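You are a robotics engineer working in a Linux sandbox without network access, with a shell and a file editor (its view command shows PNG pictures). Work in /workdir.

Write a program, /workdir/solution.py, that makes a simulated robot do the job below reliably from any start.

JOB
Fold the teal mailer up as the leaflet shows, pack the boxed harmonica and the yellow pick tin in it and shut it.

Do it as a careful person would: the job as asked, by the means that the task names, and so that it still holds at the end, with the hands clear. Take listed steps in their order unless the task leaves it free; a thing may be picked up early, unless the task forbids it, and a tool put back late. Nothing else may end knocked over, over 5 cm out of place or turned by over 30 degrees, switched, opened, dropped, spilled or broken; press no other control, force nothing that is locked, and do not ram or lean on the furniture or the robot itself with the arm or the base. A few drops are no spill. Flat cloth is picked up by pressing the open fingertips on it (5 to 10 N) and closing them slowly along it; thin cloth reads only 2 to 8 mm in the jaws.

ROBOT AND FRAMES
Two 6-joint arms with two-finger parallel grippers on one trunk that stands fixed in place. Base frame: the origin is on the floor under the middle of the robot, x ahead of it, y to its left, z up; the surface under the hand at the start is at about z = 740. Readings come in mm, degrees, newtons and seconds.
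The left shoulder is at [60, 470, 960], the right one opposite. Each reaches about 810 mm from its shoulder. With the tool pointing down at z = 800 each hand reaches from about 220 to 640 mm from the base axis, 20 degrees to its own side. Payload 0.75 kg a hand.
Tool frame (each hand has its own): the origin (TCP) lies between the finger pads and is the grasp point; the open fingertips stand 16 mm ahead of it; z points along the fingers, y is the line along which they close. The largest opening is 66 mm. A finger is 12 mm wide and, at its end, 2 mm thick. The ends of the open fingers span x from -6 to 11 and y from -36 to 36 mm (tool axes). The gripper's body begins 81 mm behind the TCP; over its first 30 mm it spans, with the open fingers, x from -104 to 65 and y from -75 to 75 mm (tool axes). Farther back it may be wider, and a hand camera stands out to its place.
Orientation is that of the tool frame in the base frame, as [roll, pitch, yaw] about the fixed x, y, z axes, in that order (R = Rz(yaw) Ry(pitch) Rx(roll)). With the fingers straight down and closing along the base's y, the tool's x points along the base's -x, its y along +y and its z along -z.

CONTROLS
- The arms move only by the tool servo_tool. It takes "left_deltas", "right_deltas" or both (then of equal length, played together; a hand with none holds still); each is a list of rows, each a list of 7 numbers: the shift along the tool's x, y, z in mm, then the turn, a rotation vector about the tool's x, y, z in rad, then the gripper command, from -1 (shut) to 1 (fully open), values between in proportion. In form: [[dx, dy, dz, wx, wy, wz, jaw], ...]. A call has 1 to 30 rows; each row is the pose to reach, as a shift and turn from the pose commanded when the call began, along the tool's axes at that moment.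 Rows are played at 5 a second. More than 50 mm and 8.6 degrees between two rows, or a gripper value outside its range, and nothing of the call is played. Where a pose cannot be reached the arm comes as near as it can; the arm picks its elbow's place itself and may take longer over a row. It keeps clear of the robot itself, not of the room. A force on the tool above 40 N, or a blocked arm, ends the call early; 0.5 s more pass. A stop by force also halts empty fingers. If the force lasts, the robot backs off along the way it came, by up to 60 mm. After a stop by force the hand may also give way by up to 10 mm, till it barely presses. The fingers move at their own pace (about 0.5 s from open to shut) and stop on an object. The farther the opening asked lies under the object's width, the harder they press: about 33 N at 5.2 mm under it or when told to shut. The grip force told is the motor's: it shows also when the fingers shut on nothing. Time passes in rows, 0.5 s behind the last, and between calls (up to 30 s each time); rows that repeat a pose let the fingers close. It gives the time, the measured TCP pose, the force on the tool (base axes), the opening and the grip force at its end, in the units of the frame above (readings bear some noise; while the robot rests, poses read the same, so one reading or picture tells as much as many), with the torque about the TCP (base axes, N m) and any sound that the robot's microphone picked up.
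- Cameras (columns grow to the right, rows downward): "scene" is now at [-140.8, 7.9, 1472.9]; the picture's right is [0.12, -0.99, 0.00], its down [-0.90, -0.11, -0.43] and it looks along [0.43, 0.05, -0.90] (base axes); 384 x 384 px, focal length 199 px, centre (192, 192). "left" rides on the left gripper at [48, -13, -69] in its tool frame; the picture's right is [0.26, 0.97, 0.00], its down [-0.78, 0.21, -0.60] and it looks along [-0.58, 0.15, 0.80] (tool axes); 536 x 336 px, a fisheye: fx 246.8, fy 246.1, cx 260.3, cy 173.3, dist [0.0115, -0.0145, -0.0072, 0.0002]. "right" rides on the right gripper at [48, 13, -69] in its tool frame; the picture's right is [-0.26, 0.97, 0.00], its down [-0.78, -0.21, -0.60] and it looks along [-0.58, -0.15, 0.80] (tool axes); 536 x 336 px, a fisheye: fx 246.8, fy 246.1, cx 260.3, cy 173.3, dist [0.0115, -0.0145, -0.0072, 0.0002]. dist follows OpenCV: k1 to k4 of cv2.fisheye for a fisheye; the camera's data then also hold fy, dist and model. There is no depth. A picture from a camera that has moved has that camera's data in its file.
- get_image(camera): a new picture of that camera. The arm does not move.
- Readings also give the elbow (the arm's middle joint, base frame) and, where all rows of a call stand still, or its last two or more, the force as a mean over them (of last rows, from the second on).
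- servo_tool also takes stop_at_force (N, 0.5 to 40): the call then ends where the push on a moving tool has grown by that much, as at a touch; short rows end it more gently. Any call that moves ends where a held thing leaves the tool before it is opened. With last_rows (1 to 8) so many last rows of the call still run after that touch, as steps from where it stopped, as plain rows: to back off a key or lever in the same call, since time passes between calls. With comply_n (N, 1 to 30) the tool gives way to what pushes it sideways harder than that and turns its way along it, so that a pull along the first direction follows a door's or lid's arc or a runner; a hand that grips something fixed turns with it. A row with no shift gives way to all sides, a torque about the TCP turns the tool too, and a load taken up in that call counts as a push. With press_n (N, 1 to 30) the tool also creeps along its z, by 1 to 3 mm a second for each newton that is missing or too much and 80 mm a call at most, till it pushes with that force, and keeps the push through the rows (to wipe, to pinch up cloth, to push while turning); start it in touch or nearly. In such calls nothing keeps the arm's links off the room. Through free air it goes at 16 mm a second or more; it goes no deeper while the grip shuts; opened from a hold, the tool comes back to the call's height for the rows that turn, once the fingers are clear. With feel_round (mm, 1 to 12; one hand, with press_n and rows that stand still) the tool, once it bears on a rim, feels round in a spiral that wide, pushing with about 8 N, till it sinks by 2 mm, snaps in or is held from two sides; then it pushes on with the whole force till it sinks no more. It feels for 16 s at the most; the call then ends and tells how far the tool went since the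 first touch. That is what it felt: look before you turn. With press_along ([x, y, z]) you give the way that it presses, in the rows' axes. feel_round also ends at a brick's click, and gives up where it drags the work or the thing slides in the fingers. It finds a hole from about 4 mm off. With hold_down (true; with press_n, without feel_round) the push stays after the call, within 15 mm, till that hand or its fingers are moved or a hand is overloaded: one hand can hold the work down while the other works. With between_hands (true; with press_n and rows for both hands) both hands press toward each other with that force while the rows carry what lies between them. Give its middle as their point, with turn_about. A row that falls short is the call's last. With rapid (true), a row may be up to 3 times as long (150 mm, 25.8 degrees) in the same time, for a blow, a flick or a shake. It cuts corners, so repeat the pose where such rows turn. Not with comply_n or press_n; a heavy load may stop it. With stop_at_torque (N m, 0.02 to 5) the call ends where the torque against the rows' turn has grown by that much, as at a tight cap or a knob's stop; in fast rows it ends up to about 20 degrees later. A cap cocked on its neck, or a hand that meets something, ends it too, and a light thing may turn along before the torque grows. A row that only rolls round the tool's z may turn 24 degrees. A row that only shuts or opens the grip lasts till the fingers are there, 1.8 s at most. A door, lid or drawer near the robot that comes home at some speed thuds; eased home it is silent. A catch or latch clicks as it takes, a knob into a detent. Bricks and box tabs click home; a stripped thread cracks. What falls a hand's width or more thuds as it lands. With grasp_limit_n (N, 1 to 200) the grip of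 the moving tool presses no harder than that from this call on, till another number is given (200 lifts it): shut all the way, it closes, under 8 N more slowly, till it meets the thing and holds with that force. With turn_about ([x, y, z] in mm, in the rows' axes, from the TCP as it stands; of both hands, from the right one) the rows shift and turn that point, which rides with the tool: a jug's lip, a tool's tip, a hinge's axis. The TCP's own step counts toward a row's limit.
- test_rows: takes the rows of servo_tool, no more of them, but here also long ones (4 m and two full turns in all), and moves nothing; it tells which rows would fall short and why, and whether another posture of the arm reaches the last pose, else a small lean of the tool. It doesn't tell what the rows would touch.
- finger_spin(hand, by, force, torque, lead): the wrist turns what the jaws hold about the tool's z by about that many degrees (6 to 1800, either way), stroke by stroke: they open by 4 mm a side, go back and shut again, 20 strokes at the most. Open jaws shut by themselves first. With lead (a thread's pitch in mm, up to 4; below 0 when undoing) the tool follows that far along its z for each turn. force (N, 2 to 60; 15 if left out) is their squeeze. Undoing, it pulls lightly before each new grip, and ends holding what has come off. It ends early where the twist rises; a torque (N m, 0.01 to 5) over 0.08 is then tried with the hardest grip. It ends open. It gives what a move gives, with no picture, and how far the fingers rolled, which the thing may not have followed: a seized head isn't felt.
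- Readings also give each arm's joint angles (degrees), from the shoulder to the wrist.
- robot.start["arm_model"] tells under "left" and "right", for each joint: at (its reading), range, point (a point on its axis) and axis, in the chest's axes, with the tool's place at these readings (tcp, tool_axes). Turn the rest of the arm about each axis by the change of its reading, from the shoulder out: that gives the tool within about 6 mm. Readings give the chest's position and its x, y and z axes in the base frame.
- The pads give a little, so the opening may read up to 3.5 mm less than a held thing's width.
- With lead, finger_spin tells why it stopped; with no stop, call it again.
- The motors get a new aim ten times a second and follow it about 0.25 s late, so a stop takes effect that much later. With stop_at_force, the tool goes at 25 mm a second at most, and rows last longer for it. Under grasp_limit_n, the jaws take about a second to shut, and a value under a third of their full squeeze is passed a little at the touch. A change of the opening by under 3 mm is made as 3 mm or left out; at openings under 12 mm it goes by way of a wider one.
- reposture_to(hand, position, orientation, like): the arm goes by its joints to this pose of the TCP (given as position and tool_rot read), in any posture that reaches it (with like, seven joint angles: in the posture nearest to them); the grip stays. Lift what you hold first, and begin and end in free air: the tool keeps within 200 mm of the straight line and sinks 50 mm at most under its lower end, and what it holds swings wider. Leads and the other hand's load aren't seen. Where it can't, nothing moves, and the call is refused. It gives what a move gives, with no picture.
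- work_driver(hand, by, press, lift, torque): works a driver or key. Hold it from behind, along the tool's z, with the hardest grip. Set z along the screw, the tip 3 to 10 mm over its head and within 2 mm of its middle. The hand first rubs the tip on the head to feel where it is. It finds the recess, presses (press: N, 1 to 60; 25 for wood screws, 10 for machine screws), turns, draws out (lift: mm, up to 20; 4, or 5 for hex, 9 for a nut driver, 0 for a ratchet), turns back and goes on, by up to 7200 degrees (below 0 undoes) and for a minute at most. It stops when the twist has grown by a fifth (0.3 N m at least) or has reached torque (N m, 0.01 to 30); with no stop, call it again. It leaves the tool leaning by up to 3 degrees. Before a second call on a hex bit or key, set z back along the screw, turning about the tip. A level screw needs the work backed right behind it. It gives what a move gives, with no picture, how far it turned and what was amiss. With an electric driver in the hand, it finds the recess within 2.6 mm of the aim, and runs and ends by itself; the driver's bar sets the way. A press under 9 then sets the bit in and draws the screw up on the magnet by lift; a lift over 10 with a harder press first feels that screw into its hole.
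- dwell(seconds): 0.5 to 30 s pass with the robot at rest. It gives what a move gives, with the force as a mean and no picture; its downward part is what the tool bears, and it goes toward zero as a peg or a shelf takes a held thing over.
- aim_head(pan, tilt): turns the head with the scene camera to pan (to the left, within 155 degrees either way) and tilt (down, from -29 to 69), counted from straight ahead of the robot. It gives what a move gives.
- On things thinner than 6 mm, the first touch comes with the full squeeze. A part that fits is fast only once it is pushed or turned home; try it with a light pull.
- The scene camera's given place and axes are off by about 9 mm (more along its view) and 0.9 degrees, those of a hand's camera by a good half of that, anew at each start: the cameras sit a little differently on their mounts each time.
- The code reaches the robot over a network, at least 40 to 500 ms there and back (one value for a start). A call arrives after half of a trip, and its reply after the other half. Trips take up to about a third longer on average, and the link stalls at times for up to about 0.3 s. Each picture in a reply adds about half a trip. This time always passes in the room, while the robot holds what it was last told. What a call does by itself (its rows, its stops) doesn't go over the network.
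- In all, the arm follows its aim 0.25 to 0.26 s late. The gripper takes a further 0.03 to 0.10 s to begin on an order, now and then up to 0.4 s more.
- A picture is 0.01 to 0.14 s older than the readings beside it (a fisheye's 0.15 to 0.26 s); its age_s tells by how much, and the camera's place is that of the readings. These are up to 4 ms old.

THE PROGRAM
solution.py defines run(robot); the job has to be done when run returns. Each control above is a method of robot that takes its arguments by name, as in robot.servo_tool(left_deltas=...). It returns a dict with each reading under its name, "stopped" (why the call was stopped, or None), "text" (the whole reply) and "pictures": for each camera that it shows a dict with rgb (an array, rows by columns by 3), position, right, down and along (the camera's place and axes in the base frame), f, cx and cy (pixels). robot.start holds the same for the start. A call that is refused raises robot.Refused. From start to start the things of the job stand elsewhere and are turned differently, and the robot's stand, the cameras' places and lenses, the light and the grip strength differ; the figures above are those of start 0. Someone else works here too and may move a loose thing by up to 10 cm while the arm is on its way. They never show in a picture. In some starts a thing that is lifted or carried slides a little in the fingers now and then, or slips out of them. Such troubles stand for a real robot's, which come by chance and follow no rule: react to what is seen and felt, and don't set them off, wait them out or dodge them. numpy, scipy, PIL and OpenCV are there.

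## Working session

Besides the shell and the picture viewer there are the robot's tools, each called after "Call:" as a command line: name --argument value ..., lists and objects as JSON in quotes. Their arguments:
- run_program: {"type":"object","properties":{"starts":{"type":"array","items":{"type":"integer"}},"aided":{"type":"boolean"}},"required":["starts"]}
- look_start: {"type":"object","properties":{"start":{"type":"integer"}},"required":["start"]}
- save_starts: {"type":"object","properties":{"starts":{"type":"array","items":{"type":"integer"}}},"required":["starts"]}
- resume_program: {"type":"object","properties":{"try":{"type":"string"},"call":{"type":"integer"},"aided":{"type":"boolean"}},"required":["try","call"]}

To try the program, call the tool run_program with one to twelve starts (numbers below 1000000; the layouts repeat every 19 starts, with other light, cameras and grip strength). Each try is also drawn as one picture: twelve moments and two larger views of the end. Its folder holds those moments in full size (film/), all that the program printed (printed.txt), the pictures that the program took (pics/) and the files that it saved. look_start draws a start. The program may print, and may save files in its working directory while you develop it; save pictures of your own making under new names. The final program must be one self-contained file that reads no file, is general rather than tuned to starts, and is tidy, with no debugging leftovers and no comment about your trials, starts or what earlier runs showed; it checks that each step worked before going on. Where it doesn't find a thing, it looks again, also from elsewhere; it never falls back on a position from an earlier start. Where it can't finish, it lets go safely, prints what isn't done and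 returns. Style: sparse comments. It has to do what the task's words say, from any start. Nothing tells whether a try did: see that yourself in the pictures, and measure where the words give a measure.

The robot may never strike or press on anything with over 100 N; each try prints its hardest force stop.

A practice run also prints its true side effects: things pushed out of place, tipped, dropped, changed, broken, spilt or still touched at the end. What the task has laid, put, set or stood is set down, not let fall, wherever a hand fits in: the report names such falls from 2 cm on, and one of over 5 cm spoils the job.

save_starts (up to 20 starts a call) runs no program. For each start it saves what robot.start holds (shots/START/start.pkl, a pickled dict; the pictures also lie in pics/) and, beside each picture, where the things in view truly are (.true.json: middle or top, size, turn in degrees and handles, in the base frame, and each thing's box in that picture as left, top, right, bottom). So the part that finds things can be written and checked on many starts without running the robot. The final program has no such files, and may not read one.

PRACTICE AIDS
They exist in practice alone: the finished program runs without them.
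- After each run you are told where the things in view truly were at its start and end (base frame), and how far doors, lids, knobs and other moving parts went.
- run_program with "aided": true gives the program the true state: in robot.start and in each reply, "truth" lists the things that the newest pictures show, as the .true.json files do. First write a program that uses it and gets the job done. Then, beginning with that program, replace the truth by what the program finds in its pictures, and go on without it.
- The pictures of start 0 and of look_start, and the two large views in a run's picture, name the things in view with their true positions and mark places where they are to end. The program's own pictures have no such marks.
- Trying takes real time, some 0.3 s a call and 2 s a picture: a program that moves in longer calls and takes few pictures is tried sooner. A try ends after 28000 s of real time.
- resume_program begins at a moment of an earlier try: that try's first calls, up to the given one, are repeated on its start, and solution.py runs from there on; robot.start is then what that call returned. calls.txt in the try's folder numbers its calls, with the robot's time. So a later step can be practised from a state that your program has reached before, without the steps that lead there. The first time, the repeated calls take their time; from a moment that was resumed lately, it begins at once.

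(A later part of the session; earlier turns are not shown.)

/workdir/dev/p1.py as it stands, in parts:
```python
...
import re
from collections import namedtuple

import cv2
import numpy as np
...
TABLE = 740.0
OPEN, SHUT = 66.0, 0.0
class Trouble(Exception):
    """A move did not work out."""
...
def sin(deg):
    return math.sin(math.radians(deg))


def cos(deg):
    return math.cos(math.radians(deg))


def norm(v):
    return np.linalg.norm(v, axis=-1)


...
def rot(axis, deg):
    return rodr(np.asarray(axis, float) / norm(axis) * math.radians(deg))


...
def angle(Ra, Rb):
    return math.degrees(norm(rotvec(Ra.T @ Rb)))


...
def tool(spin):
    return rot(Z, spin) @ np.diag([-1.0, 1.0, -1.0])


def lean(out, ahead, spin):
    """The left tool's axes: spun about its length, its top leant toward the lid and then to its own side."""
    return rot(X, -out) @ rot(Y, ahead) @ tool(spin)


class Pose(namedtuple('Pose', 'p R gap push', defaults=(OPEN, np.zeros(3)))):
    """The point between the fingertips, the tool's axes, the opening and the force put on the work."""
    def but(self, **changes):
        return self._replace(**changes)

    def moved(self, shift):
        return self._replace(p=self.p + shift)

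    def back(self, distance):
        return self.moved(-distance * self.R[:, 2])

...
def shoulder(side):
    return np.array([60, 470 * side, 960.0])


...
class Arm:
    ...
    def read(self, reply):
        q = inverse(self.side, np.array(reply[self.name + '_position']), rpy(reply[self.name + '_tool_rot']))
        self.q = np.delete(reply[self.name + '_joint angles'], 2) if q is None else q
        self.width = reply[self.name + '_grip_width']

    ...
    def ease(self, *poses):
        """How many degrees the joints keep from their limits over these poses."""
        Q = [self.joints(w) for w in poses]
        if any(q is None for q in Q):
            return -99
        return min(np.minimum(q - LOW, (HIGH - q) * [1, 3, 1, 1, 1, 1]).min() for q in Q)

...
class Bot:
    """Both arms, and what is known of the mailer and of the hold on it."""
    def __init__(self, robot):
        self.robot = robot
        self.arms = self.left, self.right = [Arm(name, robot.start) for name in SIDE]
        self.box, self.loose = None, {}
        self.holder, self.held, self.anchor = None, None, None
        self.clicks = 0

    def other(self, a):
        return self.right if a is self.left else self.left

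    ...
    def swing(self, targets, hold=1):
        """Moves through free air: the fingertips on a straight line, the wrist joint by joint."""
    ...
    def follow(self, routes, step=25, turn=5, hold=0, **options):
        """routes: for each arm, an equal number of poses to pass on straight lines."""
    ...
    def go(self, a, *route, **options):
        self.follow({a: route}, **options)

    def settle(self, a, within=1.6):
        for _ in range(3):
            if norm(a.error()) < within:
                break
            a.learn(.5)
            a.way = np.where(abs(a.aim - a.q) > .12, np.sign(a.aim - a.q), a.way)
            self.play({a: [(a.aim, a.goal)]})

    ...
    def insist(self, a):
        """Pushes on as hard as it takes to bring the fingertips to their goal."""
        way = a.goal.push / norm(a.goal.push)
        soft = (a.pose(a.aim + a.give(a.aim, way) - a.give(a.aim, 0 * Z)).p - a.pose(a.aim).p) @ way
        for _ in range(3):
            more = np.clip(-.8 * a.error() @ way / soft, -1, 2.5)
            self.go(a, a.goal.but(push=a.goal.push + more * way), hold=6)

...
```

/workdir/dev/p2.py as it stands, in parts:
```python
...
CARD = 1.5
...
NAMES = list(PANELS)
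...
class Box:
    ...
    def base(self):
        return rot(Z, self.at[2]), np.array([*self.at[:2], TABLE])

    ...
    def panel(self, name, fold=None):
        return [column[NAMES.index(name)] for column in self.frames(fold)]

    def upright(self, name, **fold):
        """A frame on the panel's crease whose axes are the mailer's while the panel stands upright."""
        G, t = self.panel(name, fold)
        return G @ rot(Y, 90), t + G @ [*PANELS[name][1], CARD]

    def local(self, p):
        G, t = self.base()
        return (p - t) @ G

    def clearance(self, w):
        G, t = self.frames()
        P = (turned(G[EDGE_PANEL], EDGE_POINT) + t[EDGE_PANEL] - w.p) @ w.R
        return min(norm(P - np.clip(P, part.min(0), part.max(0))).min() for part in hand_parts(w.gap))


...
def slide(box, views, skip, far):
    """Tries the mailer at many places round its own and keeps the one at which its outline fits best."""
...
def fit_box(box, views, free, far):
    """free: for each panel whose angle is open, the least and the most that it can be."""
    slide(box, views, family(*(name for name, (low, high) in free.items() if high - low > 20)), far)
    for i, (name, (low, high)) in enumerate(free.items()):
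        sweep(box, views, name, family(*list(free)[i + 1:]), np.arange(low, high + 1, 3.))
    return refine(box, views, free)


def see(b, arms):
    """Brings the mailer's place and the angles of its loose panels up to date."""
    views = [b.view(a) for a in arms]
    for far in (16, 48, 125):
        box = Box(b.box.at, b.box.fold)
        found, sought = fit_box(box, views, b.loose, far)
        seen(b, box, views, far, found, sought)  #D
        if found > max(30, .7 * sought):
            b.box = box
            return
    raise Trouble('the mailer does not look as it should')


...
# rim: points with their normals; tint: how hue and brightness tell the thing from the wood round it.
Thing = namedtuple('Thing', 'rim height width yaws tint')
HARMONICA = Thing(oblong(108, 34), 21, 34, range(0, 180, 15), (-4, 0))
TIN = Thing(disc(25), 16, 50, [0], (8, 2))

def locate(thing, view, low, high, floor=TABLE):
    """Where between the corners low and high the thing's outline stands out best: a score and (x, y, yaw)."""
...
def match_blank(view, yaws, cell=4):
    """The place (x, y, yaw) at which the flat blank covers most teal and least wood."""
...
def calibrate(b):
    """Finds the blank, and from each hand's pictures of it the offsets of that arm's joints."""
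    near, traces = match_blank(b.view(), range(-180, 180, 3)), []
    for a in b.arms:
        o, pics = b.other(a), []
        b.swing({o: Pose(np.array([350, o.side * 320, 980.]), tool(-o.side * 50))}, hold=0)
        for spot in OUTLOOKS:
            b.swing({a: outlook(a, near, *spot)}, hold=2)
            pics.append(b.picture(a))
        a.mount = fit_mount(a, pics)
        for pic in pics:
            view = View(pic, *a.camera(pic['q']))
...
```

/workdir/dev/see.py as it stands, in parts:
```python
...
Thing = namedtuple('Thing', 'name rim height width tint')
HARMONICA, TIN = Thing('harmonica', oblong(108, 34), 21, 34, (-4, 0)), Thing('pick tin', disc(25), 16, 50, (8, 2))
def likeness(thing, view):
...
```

```bash
cd /workdir && df -h . | tail -1 && cat > dev/p3.py <<'EOF'


# Looking and holding

GRIPS = {'front': ((-53.5, 20, 38), lean(32, 0, -90)), 'side': ((-28, 84.8, 42), lean(0, -26, -180))}


def check(good, otherwise):
    if not good:
        raise Trouble(otherwise)


def at(b, a, p, R, gap=SHUT, finger=0, push=(0, 0, 0), frame=None):
    """A pose on the mailer, given as for the left hand; finger picks one fingertip in place of their middle."""
    (G, t), M = frame or b.box.base(), np.diag([1., a.side, 1])
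    return Pose(t + G @ M @ (p - R[:, 1] * finger * gap / 2), G @ M @ R @ M, gap, G @ M @ push)


def parked(a):
    return Pose(np.array([330, 290 * a.side, 950.]), lean(10 * a.side, 0, -60 * a.side))


def look_from(b, a, w):
    b.swing({a: w}, hold=2)
    see(b, [a])


def inspect(b, a, p, R=lean(30, 0, -90)):
    look_from(b, a, at(b, a, p, R, OPEN))


def release(b):
    if b.holder:
        a, w, b.holder = b.holder, b.anchor, None
        b.go(a, w, hold=1)
        b.go(a, w.but(gap=30), hold=1)
        b.go(a, w.but(gap=30).back(70), step=15)


def survey(b):
    release(b)
    b.swing({a: parked(a) for a in b.arms}, hold=2)
    see(b, b.arms)


def pin(b, a, p, leans):
    """Presses the card onto the table with the open fingertips, in the first lean that the arm takes with ease."""
    def pose():
        return max((at(b, a, (*p, 4), lean(*k), OPEN) for k in leans), key=lambda w: min(a.ease(w, w.back(60)), 8))
    look_from(b, a, pose().back(60))
    w = pose()
    b.reach(a, w.back(10), 2.5)
    b.go(a, w, w.but(push=-16 * Z), step=4)


def unpin(b, a):
    w = a.goal.but(push=0 * Z)
    b.go(a, w, w.back(8), w.back(60), step=15)
    b.swing({a: parked(a)})


def grasp(b, a, wall):
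    def pose():
        return at(b, a, GRIPS[wall][0] - 36 * cos(b.box.fold['front']) * X, GRIPS[wall][1], 34)
    survey(b)
    look_from(b, a, pose().back(70))
    w = pose()
    b.reach(a, w.back(36))
    b.reach(a, w, 1.6, step=8)
    b.go(a, w.but(gap=SHUT), hold=3)
    check(1 < a.width < 12, f'the {wall} wall is not in the jaws')
    b.holder, b.held, b.anchor = a, wall, w.but(gap=SHUT)
    b.box.at[:2] -= 36 * cos(b.box.fold['front']) * b.box.base()[0][:2, 0]
    b.box.fold['front'] = 90


def take(b, a, wall, to):
    """Holds the mailer by a wall, slides it to where the other hand can work on it and presses it down."""
    if (b.holder, b.held) == (a, wall):
        b.swing({b.other(a): parked(b.other(a))}, hold=0)
    else:
        grasp(b, a, wall)
    route = []
    for place in np.linspace(b.box.at, to, 5):
        G = rot(Z, place[2] - b.box.at[2])
        route.append(Pose(np.r_[place[:2], TABLE] + G @ (b.anchor.p - b.box.base()[1]), G @ b.anchor.R, SHUT))
    b.go(a, *route, step=8, turn=3, hold=1)
    b.settle(a)
    b.anchor, b.box.at = route[-1], np.array(to, float)
    b.go(a, b.anchor.but(push=-7 * Z), hold=1)


# The front and back walls

def drag(b, goal):
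    """Slides the flat blank by two fingertips in the notches between its back ears and its wings."""
    def notch(a, y, z, push=0):
        def pose(k, y, z):
            return at(b, a, (118, y, z + 3), lean(*k, -90), push=-push * Z)
        leans = [(out, ahead) for out in range(15, 56, 10) for ahead in range(0, -31, -10)]
        return pose(max(leans, key=lambda k: min(a.ease(pose(k, 95, 0), pose(k, 125, 40)), 25) + .4 * k[1]
                        - .02 * abs(k[0] - 30)), y, z)

    def both(*route, **options):
        b.follow({a: [notch(a, *k) for k in route] for a in b.arms}, **options)
    b.swing({a: notch(a, 125, 40) for a in b.arms}, hold=2)
    see(b, b.arms)
    both((125, 40), (112, 7), hold=1)
    for a in b.arms:
        b.settle(a, 2)
    both((110, 0), (110, 0, 1.2), (88, 0, 1.2), step=4)
    routes = {a: [] for a in b.arms}
    for place in np.linspace(b.box.at, goal, 5)[1:]:
        b.box.at = place
        for a in b.arms:
            routes[a].append(notch(a, 90, 0, 1.2))
    b.follow(routes, step=6, turn=2, hold=1)
    both((100, 0), (106, 8), (125, 40), step=15)


def lay_askew(b, within):
    """Turns the blank so that one hand pushes straight at its front edge and the other at a back ear; gives both."""
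    s = math.copysign(1, b.box.at[2])
    goal = np.array([330, -20 * s, 47 * s])
    for more in range(5):
        if norm((goal - b.box.at) * [1, 1, 2.5]) < within + more:
            return b.arms[::-int(s)]
        drag(b, goal)
        survey(b)
    raise Trouble('the blank does not follow the fingers')


def about(b, a, crease, out, R):
    """Poses of the outer fingertip at some radius and angle round a crease that lies on the table."""
    finger = np.sign(out @ R[:, 1])
    toe = 4.85 * abs(R[2, 0]) + max(0, -2.2 * finger * R[2, 1])

    def tip(r, deg, gap=OPEN, shift=0):
        return at(b, a, np.r_[crease, toe] + r * (out * cos(deg) + Z * sin(deg)) + shift, R, gap, finger)
    return tip


def pry(b, a, name, tip, r, enough):
    """Bends a flat panel off the table by the friction of a fingertip on its cut edge."""
    inward, reach = tip(r - 1, 0).p - tip(r, 0).p, tip(r, 0).p - shoulder(a.side)
    askew = math.degrees(math.atan2(np.cross(inward, reach)[2], inward @ reach))
    # The arm is stiff along its reach, and only a push near that line keeps the finger from skidding.
    push = 14 * rot(Z, np.clip(.65 * askew, -20, 20)) @ inward
    look_from(b, a, tip(r + 14, 0).moved(45 * Z))
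    for _ in range(6):
        if b.box.fold[name] > enough:
            return
        b.reach(a, tip(r + 7, 0).moved(5 * Z))
        b.go(a, tip(r + 6, 0).but(push=-3.5 * Z), *[tip(r - 3, 0).but(push=6.5 * inward - 3.5 * Z)] * 3,
             tip(r - 2, 0).but(push=push - 3 * Z), step=3)
        b.go(a, *[tip(r - 2, deg).but(push=push) for deg in (0, 0, 0, *range(1, 9), *range(10, 31, 2))])
        b.go(a, tip(r, 30), tip(r + 14, 30), tip(r + 14, 0).moved(45 * Z), hold=2)
        see(b, [a])
    raise Trouble(f'the {name} panel does not come off the table')


def raise_front(b):
    b.loose['front'] = 0, 120
    if b.box.fold['front'] < 78:
        a, o = lay_askew(b, 12)
        pin(b, o, (24, -3), [(0, 20, 0), (0, 10, 0), (10, 10, 0)])
        tip = about(b, a, (-53.5, 30), -X, rot(Y, -12) @ lean(35, 0, -90))
        pry(b, a, 'front', tip, 61, 6)
        now = min(b.box.fold['front'], 68)
        under = min(61 * sin(now) - 1, 16) * np.array([.32, 0, -1])

        def scoop(deg):
            """The fingertip goes along with the panel's edge, which would jam if it had to slide."""
            push = np.interp(deg, [now, 50], [5, 2]) * (tip(60, deg).p - tip(61, deg).p)
            return tip(61, deg, shift=under).but(push=push)

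        def press(deg):
            return tip(50, deg - 5, 24, 40 * Y)
        b.reach(a, tip(61, now, shift=under - 8 * X + 2 * Z))
        b.go(a, tip(61, now, shift=under), *map(scoop, np.linspace(now, 70, 24)), step=4)
        b.go(a, tip(49, 76, 44, 25 * Y), *map(press, range(95, 156, 5)), step=4, hold=26)
        b.go(a, *map(press, range(145, 74, -10)), step=6, hold=1)
        b.go(a, press(75).moved(30 * Z), press(75).back(90))
        b.box.fold['front'] = 88
        unpin(b, o)
        survey(b)
        check(b.box.fold['front'] > 78, 'the front wall does not stay up')
    b.loose['front'] = 70, 115


def raise_back(b):
    """Pries up one of the back wall's ears and swings the wall up by it."""
    a, o = lay_askew(b, 20)[::-1] if b.box.fold['back'] < 10 else b.arms[::1 if b.box.at[2] > 0 else -1]
    ear, z = a.name + ' back ear', -np.array([sin(35), cos(35), 0])
    flat = np.array([np.cross(Z, z), Z, z]).T
    b.loose.update({'back': (0, 110), ear: (-30, 60)})

    def grip(wall, deg, gap=SHUT, finger=0):
        return at(b, a, (88, 110, CARD + finger * CARD), flat, gap, finger,
                  frame=b.box.panel(ear, {'back': wall, ear: deg}))

    def swung(wall):
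        return grip(wall, np.interp(wall, [0, 45, 90, 120, 155], [50, 35, 0, -20, -35]))
    if b.box.fold['back'] < 35:
        pin(b, o, (70, 50), [(20, 0, -90), (28, -5, -90), (36, -10, -90), (44, -15, -90)])
        tip = about(b, a, (86, 84.8), Y, rot(X, 50) @ flat)
        pry(b, a, ear, tip, 49, 12)
        b.go(a, tip(56, 1).moved(4 * Z))
        b.go(a, tip(56, 1), tip(41, 1), tip(37, 12), tip(35, 30), grip(0, 50, OPEN, -1), step=3)
        b.go(a, grip(0, 50, 8, -1), step=4)
        b.go(a, grip(0, 50), hold=3)
        unpin(b, o)
        now = 0
    elif b.box.fold['back'] < 72:
        now = b.box.fold['back']
        w = grip(now, b.box.fold[ear], 40)
        b.swing({a: w.back(60)}, hold=0)
        b.reach(a, w.back(36))
        b.go(a, w, w.but(gap=SHUT), step=10, hold=3)
    if b.box.fold['back'] < 72:
        check(1 < a.width < 12, 'the back ear is not in the jaws')
        start, route = b.box.at, []
        for wall in np.linspace(now, 90, 10)[1:]:
            b.box.at = start + ([385, 0, 0] - start) * max(wall - 20, 0) / 70
            route.append(swung(wall))
        b.go(a, *route, step=8, turn=3)
        b.go(a, *[swung(wall).but(push=-5 * Z) for wall in range(105, 151, 15)], turn=2.5, hold=26)
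        b.go(a, *map(swung, range(140, 89, -10)), grip(90, 10), turn=3, hold=2)
        b.go(a, grip(90, 10, 30), hold=2)
        b.go(a, grip(90, 10, 30).back(60))
        b.box.fold.update({'back': 85, ear: 5})
        survey(b)
        check(b.box.fold['back'] > 72, 'the back wall does not stay up')
    b.loose['back'] = 55, 112
    del b.loose[ear]


# The ears and the side walls

def fold_ear(b, a, wall, to):
    """Sweeps an ear far into the mailer, from where it springs back to about square."""
    e, R = (1, lean(44, -27, -184)) if wall == 'back' else (-1, lean(45, -3, -175))

    def tip(deg, force=0, r=38):
        along, normal = np.array([-e * sin(deg), cos(deg), 0]), np.array([e * cos(deg), sin(deg), 0])
        crease = [e * (53.5 + 22 * cos(b.box.fold[wall])), 84.8, 24]
        return at(b, a, crease + r * along + 6.5 * normal, R, push=-force * normal)
    now = b.box.fold[f'{a.name} {wall} ear'] - 18
    b.swing({a: tip(now, r=65).back(60)}, hold=0)
    b.go(a, tip(now, r=65), tip(now), step=12)
    b.go(a, *[tip(deg, max(deg, 0) / 60) for deg in np.linspace(now, to, 16)], step=6, hold=1)
    b.insist(a)
    b.go(a, *[tip(deg, (deg - 80) / 30) for deg in np.linspace(to, 80, 5)], tip(70), step=8)
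    b.go(a, tip(70).back(90))
    b.box.fold[f'{a.name} {wall} ear'] = 87


def fold_ears(b, a):
    take(b, b.other(a), 'front', (390, 15 * a.side, -15 * a.side))
    ears = {wall: f'{a.name} {wall} ear' for wall in ('back', 'front')}
    b.loose.update(dict.fromkeys(ears.values(), (-25, 115)))
    for more in (0, 6, 12, None):
        inspect(b, a, (0, 115, 110))
        open_ears = [wall for wall, ear in ears.items() if b.box.fold[ear] < 78]
        if not open_ears:
            break
        check(more is not None, 'an ear does not stay in')
        for wall in open_ears:
            fold_ear(b, a, wall, {'back': 152, 'front': 138}[wall] + more)
    for ear in ears.values():
        del b.loose[ear]


def right_back(b, a, to):
    """Pushes the back wall upright by the lid's wing."""
    def tip(wall, off=0):
        G, t = b.box.panel(a.name + ' wing', {'back': wall})
        return at(b, a, 0 * Z, lean(45, 22, 0)).but(p=t + G @ [172, 105 * a.side, -6 - off])
    now = b.box.fold['back']
    b.swing({a: tip(now, 14).back(70)}, hold=0)
    b.reach(a, tip(now, 14))
    b.go(a, tip(to), step=5, hold=2)
    b.go(a, tip(now, 10), tip(now, 10).back(60))
    b.box.fold['back'] = 85


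def raise_side(b, a):
    """The holding hand tips the mailer, so that a finger of the other gets under the side flap and can bend it up."""
    def under(y, z, gap=46):
        return at(b, a, (-15, y, z), lean(50, 10, 0), gap, 1)
    o, w, (G, t) = b.holder, b.anchor, b.box.base()
    tilt, pivot = rot(G[:, 0], 8 * a.side), t - 88 * a.side * G[:, 1]
    b.swing({a: under(240, 50, OPEN)}, hold=0)
    b.go(o, w, Pose(pivot + tilt @ (w.p - pivot) + 2 * Z, tilt @ w.R, SHUT), hold=1)
    b.reach(a, under(232, 14, OPEN))
    b.go(a, under(195, 13, OPEN), step=8)
    b.follow({a: [under(194, 20, OPEN), under(189, 35, OPEN)], o: [w, w.but(push=-8 * Z)]}, step=6, hold=1)
    b.go(a, under(170, 66, 56), under(140, 89), under(103, 98), under(80, 98), under(62, 91), step=6, hold=2)
    b.go(a, under(90, 100), under(140, 92), under(185, 75), step=10)
    b.go(a, under(200, 130))
    b.box.fold[a.name + ' outer'] = 50


def roll_side(b, a):
    """Rolls the inner wall over the ears, squeezes it against the outer one and presses its tabs home."""
    def jaws(y, z, out, gap):
        return at(b, a, (-5, y, z), lean(out, np.interp(out, [0, 30], [-14, -22]), -180), gap, 1)

    def pinch(gap, z, up=0):
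        return at(b, a, (-5, 84.8, z), lean(0, -14, -180), gap, push=up * Z)

    def top(z, force=0, gap=SHUT):
        return at(b, a, (-5, 83.5, z), lean(12, -14, -180), gap, push=-force * Z)
    clicks = b.clicks
    b.swing({a: jaws(185, 115, 30, 50)}, hold=0)
    b.reach(a, jaws(175, 72, 30, 50))
    b.go(a, *[jaws(*k) for k in ((124, 90, 28, 50), (98, 91, 26, 50), (76, 82, 25, 52), (65, 73, 25, 49),
                                 (56, 67, 25, 44), (51, 60, 22, 43), (50, 49, 14, 42), (52, 37, 6, 39),
                                 (58, 26, 0, 33))], step=5)
    b.box.fold.update({f'{a.name} {name}': 90 for name in ('front ear', 'back ear', 'outer', 'top', 'inner')})
    b.go(b.holder, b.anchor.but(push=-5 * Z))
    for k in ((22, 29), (14, 30, 2)):
        b.go(a, pinch(*k), hold=3)
    for force in (18, 24, 30):
        b.go(a, pinch(SHUT, 31, 3), hold=7, grasp_limit_n=200)
        b.go(a, pinch(SHUT, 31, -force), hold=5, grasp_limit_n=7)
        if b.clicks - clicks > 1:
            break
    b.go(a, pinch(SHUT, 25), pinch(24, 25), hold=2, grasp_limit_n=200)
    b.go(a, top(80, gap=24), step=12, hold=1)
    b.go(a, top(74), hold=3)
    b.settle(a)
    b.go(a, top(65), top(65, 16), step=3, hold=2)
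    b.go(a, top(66), top(80), top(95).moved(30 * a.side * b.box.base()[0][:, 1]))
    check(b.clicks - clicks > 1, 'the tabs do not click')


def lock_side(b, a):
    take(b, b.other(a), 'front', (392, -38 * a.side, 18 * a.side))
    outer, spot = a.name + ' outer', (-20, 170, 150)
    b.loose[outer] = 0, 100
    inspect(b, a, spot)
    for to in (92, 98, 104):
        if b.box.fold['back'] < 80:
            right_back(b, a, to)
            inspect(b, a, spot)
    if b.box.fold[outer] < 35:
        raise_side(b, a)
        inspect(b, a, spot)
        check(b.box.fold[outer] > 35, 'the side wall does not stay up')
    roll_side(b, a)
    inspect(b, a, spot)
    check(b.box.fold[outer] > 84, 'the side wall does not stay up')
    b.box.fold.update({outer: 90, 'front': 90})
    b.loose.pop('front', None)
    b.loose['back'] = 82, 94
    del b.loose[outer]


# The lid's flaps

def fold_tuck(b):
    """Bends the tuck flap, and with it the lid backward, which makes room for packing."""
    a = b.left

    def grip(lid, tuck, gap=SHUT):
        return at(b, a, (0, 54, 30), lean(65, 0, 90), gap, frame=b.box.upright('tuck', lid=lid, tuck=tuck))
    take(b, b.right, 'front', (380, 0, -10))
    b.loose.update(lid=(-25, 25), tuck=(-10, 100))
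    inspect(b, a, (-20, 150, 130))
    if b.box.fold['tuck'] < 45:
        w = grip(b.box.fold['lid'], b.box.fold['tuck'], 40)
        b.swing({a: w.back(60)}, hold=0)
        b.reach(a, w.back(30))
        b.go(a, w, step=12)
        b.go(a, w.but(gap=SHUT), hold=3)
        check(1 < a.width < 12, 'the tuck flap is not in the jaws')
        b.go(a, grip(-15, 20), grip(-29, 50), grip(-29, 80), grip(-29, 108), turn=3.5, hold=12)
        b.go(a, grip(-24, 85), grip(-15, 60), turn=4, hold=1)
        b.go(a, grip(-15, 60, 24), hold=2)
        b.go(a, grip(-15, 60, 24).back(60), step=15)
        b.box.fold.update(lid=-9, tuck=58)
        inspect(b, a, (-20, 150, 130))
        check(b.box.fold['tuck'] > 45, 'the tuck flap does not stay bent')
    b.loose.update(lid=(-20, 10), tuck=(40, 76))


def turn_wing(b, a):
    """Pinches the wing and turns it about its crease as far as the wrist goes."""
    def grip(deg, gap=SHUT):
        G = rot(Z, deg)
        return at(b, a, [0, 77, 58] + 37 * G @ Y, G @ lean(36, 0, -90), gap, frame=b.box.upright('lid'))
    now = b.box.fold[a.name + ' wing']
    b.swing({a: grip(now, 40).back(70)}, hold=0)
    b.reach(a, grip(now, 40).back(36))
    b.go(a, grip(now, 40), step=12)
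    b.go(a, grip(now), hold=3)
    check(1 < a.width < 12, 'the wing is not in the jaws')
    b.go(a, *map(grip, np.linspace(now, 85, 8)), turn=4, hold=1)
    b.go(a, *map(grip, np.linspace(85, 51, 4)), hold=1)
    b.go(a, grip(51, 24), hold=2)
    b.go(a, grip(51, 24).back(55), step=15)
    b.box.fold[a.name + ' wing'] = 51


def press_wing(b, a):
    """The front finger sweeps the wing round while the rear one backs the lid."""
    def tip(deg):
        x, y = [0, 77] + 38 * np.array([-sin(deg), cos(deg)]) + 3 * np.array([cos(deg), sin(deg)])
        rear = np.interp(deg, [115, 145, 162], [9, 5, 1])
        return at(b, a, (x, y, 58), lean(55, 0, -90), rear - x, -1, frame=b.box.upright('lid'))
    now = b.box.fold[a.name + ' wing'] - 20
    b.swing({a: tip(now).back(45)})
    b.settle(a, 2)
    b.go(a, tip(now), step=12)
    b.go(a, *map(tip, np.linspace(now, 162, 14)), step=5, hold=27)
    b.go(a, *map(tip, range(150, 69, -10)), step=8)
    b.go(a, tip(70).back(60))
    b.box.fold[a.name + ' wing'] = 94


def fold_wing(b, a):
    take(b, b.other(a), 'front' if a is b.left else 'side', (380, 0, -10 * a.side))
    wing, spot = a.name + ' wing', (-20, 150, 130)
    b.loose[wing] = -15, 115
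    inspect(b, a, spot)
    if b.box.fold[wing] < 35:
        turn_wing(b, a)
        inspect(b, a, spot)
        check(b.box.fold[wing] > 35, 'the wing does not stay bent')
    if b.box.fold[wing] < 87:
        press_wing(b, a)
        inspect(b, a, spot)
        check(b.box.fold[wing] > 87, 'the wing does not stay in')
    del b.loose[wing]


# Packing and shutting

def set_out(b):
    take(b, b.left, 'side', (326, -25, -30))
    survey(b)


def find(b, thing):
    """The nearer hand and the thing's place (x, y, yaw) as that hand sees it from above."""
    def glimpses():
        yield b.first_view
        for a in b.arms:
            for x, y in ((330, 290), (400, 380), (260, 200)):
                b.swing({a: parked(a).but(p=np.array([x, y * a.side, 970.]))}, hold=2)
                yield b.view(a)
            b.swing({a: parked(a)}, hold=0)
        yield b.view()
    for view in glimpses():
        score, spot = locate(thing, view, (185, -470), (560, 520))
        note('glimpse', round(score, 2), spot)  #D
        if score > .35:
            a = b.left if spot[1] > b.box.at[1] else b.right
            b.swing({a: parked(a).but(p=np.r_[spot[:2], TABLE + 150])}, hold=2)
            score, spot = locate(thing, b.view(a), spot[:2] - 140, spot[:2] + 140)
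            note('hover', round(score, 2), spot)  #D
            if score > .5:
                return a, spot
    raise Trouble(f'the {thing.name} is not to be seen')


def pick(b, a, thing, spot, spin):
    """Grips the thing by two of its sides, with the hand spun as near to spin as the thing allows."""
    def pose():
        spins = [spot[2], spot[2] + 180] if thing is HARMONICA else range(0, 360, 10)
        poses = [Pose(np.r_[spot[:2], TABLE + 5], lean(0, 0, k)) for k in spins]
        return max(poses, key=lambda w: min(a.ease(w, w.back(70)), 10) + min(b.box.clearance(w), 15)
                   - angle(w.R, tool(spin)) / 30)
    for _ in range(3):
        w = pose()
        b.swing({a: w.back(50)}, hold=2)
        score, spot = locate(thing, b.view(a), spot[:2] - 120, spot[:2] + 120)
        note('close', round(score, 2), spot)  #D
        check(score > .5, f'the {thing.name} is gone')
        if norm(pose().p - w.p) < 15 and angle(pose().R, w.R) < 15:
            break
    w = pose()
    b.reach(a, w.back(28), 1.6)
    b.reach(a, w, 1.6, step=10)
    b.go(a, w.but(gap=SHUT), hold=4, grasp_limit_n=16)


def look_inside(b, a, thing):
    """The thing's place in the mailer's frame, if it lies in there."""
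    b.swing({a: at(b, a, (-25, 10, 120), lean(0, -15, -90), OPEN)}, hold=2)
    view = see(b, [a])[0]
    score, spot = locate(thing, view, b.box.at[:2] - 60, b.box.at[:2] + 60, TABLE + 2 * CARD)
    p = b.box.local(np.r_[spot[:2], TABLE])
    note('inside', thing.name, round(score, 2), p, spot[2] - b.box.at[2])  #D
    return p if score > .4 and abs(p[0]) < 45 and abs(p[1]) < 70 else None


def pack(b, thing):
    a, spot = find(b, thing)
    if thing is HARMONICA:
        spin, route = -90, [(-25, 160, 90, 22), (-20, 0, 85, 22), (5, 0, 50, 22), (22, 0, 22, 22), (25, 0, 13, 22)]
    else:
        spin, route = -180, [(-26, 150, 80, 10), (-24, 0, 78, 8), (-21, 0, 40, 3), (-19, 0, 8, 0)]
    pick(b, a, thing, spot, b.box.at[2] + a.side * spin)
    route = [at(b, a, p, lean(0, -tilt, spin)) for *p, tilt in route]

    def holds():
        check(abs(a.width - thing.width) < 6, f'the {thing.name} is not in the jaws')
    holds()
    b.go(a, a.goal.back(25), step=10, hold=1)
    holds()
    b.swing({a: route[0].but(p=route[0].p + 15 * a.side * b.box.base()[0][:, 1] - 45 * Z)}, hold=0)
    holds()
    b.go(a, route[0])
    b.reach(a, route[1], 1.6)
    holds()
    b.go(a, *route[2:], step=8, hold=1)
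    b.go(a, route[-1].but(gap=thing.width + 8), hold=3, grasp_limit_n=200)
    b.go(a, *[w.but(gap=thing.width + 8) for w in route[-2:0:-1]], step=10)
    inside = look_inside(b, a, thing)
    b.swing({a: parked(a)})
    check(inside is not None, f'the {thing.name} is not in the mailer')


def shut_lid(b):
    """One hand backs the mailer; the other steers the tuck flap in behind the front wall and presses the lid down."""
    a, o, R = b.left, b.right, lean(10, -10, -90)

    def on_lid(lid, short=0):
        return [53.5, 12, 62.6] + (103.9 - short) * rot(Y, -lid) @ Z

    def steer(lid, tuck):
        """The front fingertip on the tuck flap and the rear one, where it can reach, on the lid."""
        out, across = rot(Y, -lid) @ X, rot(Y, -lid - tuck) @ Z
        front = on_lid(lid) + 24 * across + CARD * np.cross(Y, across)
        gap = ((on_lid(lid) - front) @ out + CARD) / (R[:, 1] @ out)
        return at(b, a, front, R, np.clip(gap, 24, OPEN), -1, np.clip(lid / 50, 0, 1) * np.array([1.5, 0, -2.5]))

    def press(lid, force=2):
        return at(b, a, on_lid(lid, 44) + CARD * rot(Y, -lid) @ X, R, OPEN, 1, -force * Z)

    def stop():
        return at(b, o, (56, 0, 40), lean(0, 54, 0), 56)
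    b.loose.update(lid=(-20, 96), tuck=(40, 100))
    survey(b)
    b.swing({o: stop().moved(b.box.base()[0] @ [30, 0, 110])}, hold=0)
    b.reach(o, stop().back(25))
    b.go(o, stop().back(3), step=6, hold=1)
    inspect(b, a, (-20, 150, 130))
    lid, tuck = b.box.fold['lid'], b.box.fold['tuck']
    b.swing({a: steer(lid, tuck).back(50)}, hold=0)
    b.reach(a, steer(lid, tuck).back(10), 1.6)
    for k in ((lid + 3, tuck + 4), (8, 66), (22, 78), (35, 94), (41, 101), (46, 108), (50, 112), (54, 115), (60, 114),
              (68, 110)):
        b.go(a, steer(*k), step=5, hold=1)
    b.go(a, *map(press, (70, 76, 82, 88)), press(90, 8), step=4, hold=4)
    b.box.fold.update(lid=90, tuck=90)
    b.go(a, press(88, 0), press(88, 0).back(70))
    b.go(o, o.goal.back(60))
    survey(b)
    check(b.box.fold['lid'] > 85, 'the lid does not stay shut')


def retreat(b):
    """Lets go and draws each hand back along its fingers."""
    b.holder = None
    for a in b.arms:
        w = a.pose().but(gap=min(a.width + 22, OPEN))
        a.aim, a.goal = a.q, w
        with suppress(Trouble):
            b.go(a, w, hold=2, grasp_limit_n=200)
        for _ in range(4):
            with suppress(Trouble):
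                b.swing({a: max(a.goal.back(18), a.goal.moved(18 * Z), key=lambda w: a.ease(w) > 0)}, hold=0)
    for a in b.arms:
        with suppress(Trouble):
            b.swing({a: parked(a)})


def plan(b):
    return [('find the mailer', calibrate), ('raise the front wall', raise_front), ('raise the back wall', raise_back),
            *[(f'fold the {a.name} ears in', fold_ears, a) for a in b.arms],
            *[(f'raise, roll and lock the {a.name} side wall', lock_side, a) for a in b.arms[::-1]],
            ('bend the tuck flap', fold_tuck), *[(f'bend the {a.name} wing', fold_wing, a) for a in b.arms],
            ('set the mailer out for packing', set_out),
            *[(f'pack the {thing.name}', pack, thing) for thing in (HARMONICA, TIN)], ('shut the lid', shut_lid)]


def attempt(b, what, step, *arguments):
    for again in range(5):
        try:
            if again and b.box:
                survey(b)
            step(b, *arguments)
            return True
        except Trouble as why:
            print(f'Trying to {what}: {why}')
            retreat(b)
    return False


def run(robot):
    b = Bot(robot)
    steps = plan(b)
    for i, step in enumerate(steps):
        if not attempt(b, *step):
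            print('Not done:', '; '.join(what for what, *_ in steps[i:]))
            return
    print('The mailer is folded, packed and shut.')
EOF
python3 - <<'EOF'
import re
s=open('/workdir/dev/p1.py').read()
s=s.replace("from collections import namedtuple\n","from collections import namedtuple\nfrom contextlib import suppress\n")
s=s.replace("        self.box, self.loose = None, {}\n","        self.box, self.loose, self.first_view = None, {}, None\n")
open('/workdir/dev/p1.py','w').write(s)
s=open('/workdir/dev/p2.py').read()
s=s.replace("fit_box(box, views, b.loose, far)","fit_box(box, views, {name: b.loose[name] for name in NAMES if name in b.loose}, far)")
s=s.replace("            b.box = box\n            return\n","            b.box = box\n            return views\n")
s=s.replace("'rim height width yaws tint'","'name rim height width yaws tint'").replace("Thing(oblong","Thing('harmonica', oblong").replace("Thing(disc","Thing('pick tin', disc")
s=s.replace("    near, traces = match_blank(b.view(), range(-180, 180, 3)), []\n","    b.first_view = b.view()\n    near, traces = match_blank(b.first_view, range(-180, 180, 3)), []\n")
open('/workdir/dev/p2.py','w').write(s)
EOF
grep -n "Refused" dev/old/*.py | head -3; cat runs/053*/printed.txt | tail -20
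```

```text
/dev/vda        252G  1.9G   80G   3% /
426 stop r:61,4,45 e3,4,3 w55.7 B=89.7 F=89.6 Li=89.8 Lo=89.5 Lt=89.5 Lw=95.3 Ri=98.6 Ro=89.6 Rt=80.7 Rw=95.0 box=313/-20/0/-33/0 boxed =334/-40/753/-122 lid=-8.5 tuck=57.3 yellow=296/-13/751/-91
MARK stop 426
431 ready l:62,14,194 e0,0,0 w23.8 boxed =333/-40/753/-122
432 (-5.5, 61.3) l:57,14,186 e1,2,4 w23.5 r:60,4,46 e2,4,4 w55.7 lid=-5.2 tuck=58.7
433 (8, 66) l:30,14,180 e2,2,4 w23.5 r:60,4,46 e1,4,5 w55.7 B=91.0 lid=6.4 tuck=62.1
434 (22, 78) l:6,14,164 e3,2,5 w23.5 r:60,4,46 e1,4,5 w55.7 lid=18.4 tuck=75.8
435 (35, 94) l:-9,14,142 e3,2,6 w26.6 r:60,4,47 e1,4,5 w55.7 lid=30.5 tuck=95.4
436 (41, 101) l:-16,14,126 e0,2,1 w30.0 r:60,4,47 e1,4,5 w55.7 boxed =333/-40/753/-123 lid=39.7 tuck=104.0 yellow=296/-13/751/-92
437 (46, 108) l:-19,14,117 e-1,2,1 w30.2 r:60,4,47 e1,4,6 w55.7 boxed =334/-40/753/-122 lid=45.0 tuck=109.6 yellow=296/-13/751/-91
438 (50, 112) l:-20,14,111 e0,2,1 w30.5 r:60,4,47 e1,4,6 w55.7 lid=48.5 tuck=113.6
439 (54, 115) l:-20,14,105 e1,1,1 w32.8 r:60,4,48 e2,4,6 w55.7 lid=51.8 tuck=117.8
440 (60, 114) l:-23,14,95 e-1,1,1 w36.7 r:60,4,48 e2,4,6 w55.7 box=313/-21/0/-33/0 lid=59.4 tuck=115.9 yellow=296/-14/751/-91
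441 (68, 110) l:-23,13,82 e-1,0,1 w47.3 r:61,4,48 e2,4,6 w55.7 Rfe=89.5 boxed =334/-41/753/-122 lid=67.6 tuck=106.2 yellow=297/-14/751/-91
442 (70, 40) l:-35,15,82 e3,4,2 w65.8 r:60,4,48 e2,4,6 w55.7 box=308/-16/0/-31/0 boxed =329/-35/753/-121 lid=64.7 tuck=104.8 yellow=291/-9/751/-90
443 (76, 36) l:-39,15,80 e6,4,5 w65.8 r:60,4,48 e1,4,7 w55.7 box=307/-15/0/-31/0 boxed =328/-34/753/-121 lid=66.6 yellow=290/-8/751/-90
444 (82, 32) l:-44,15,74 e6,4,5 w65.8 r:60,4,49 e1,4,7 w55.7 box=304/-13/0/-31/0 boxed =326/-33/753/-120 lid=73.4 tuck=102.1 yellow=288/-7/751/-89
445 (88, 28) l:-51,15,62 e4,4,1 w66.1 r:59,4,49 e1,4,7 w55.7 box=302/-10/0/-30/0 boxed =324/-31/753/-120 lid=85.8 tuck=93.6 yellow=285/-5/751/-89
446 (91, 28, 66.0, 8) l:-52,15,57 e3,4,0 w65.5 r:59,5,49 e1,5,7 w55.7 box=301/-10/0/-30/0 boxed =323/-30/753/-120 lid=91.5 tuck=88.1 yellow=285/-4/751/-89
447 off l:-66,26,131 e1,3,2 w65.5 
449  B=91.1 Li=89.9 Lo=89.5 Lt=89.5 Lw=95.2 Rfe=89.5 Ri=98.5 Ro=89.6 Rt=80.7 Rw=94.9 box=301/-10/0/-30/0 boxed =323/-30/753/-120 lid=91.5 yellow=285/-4/751/-89
```

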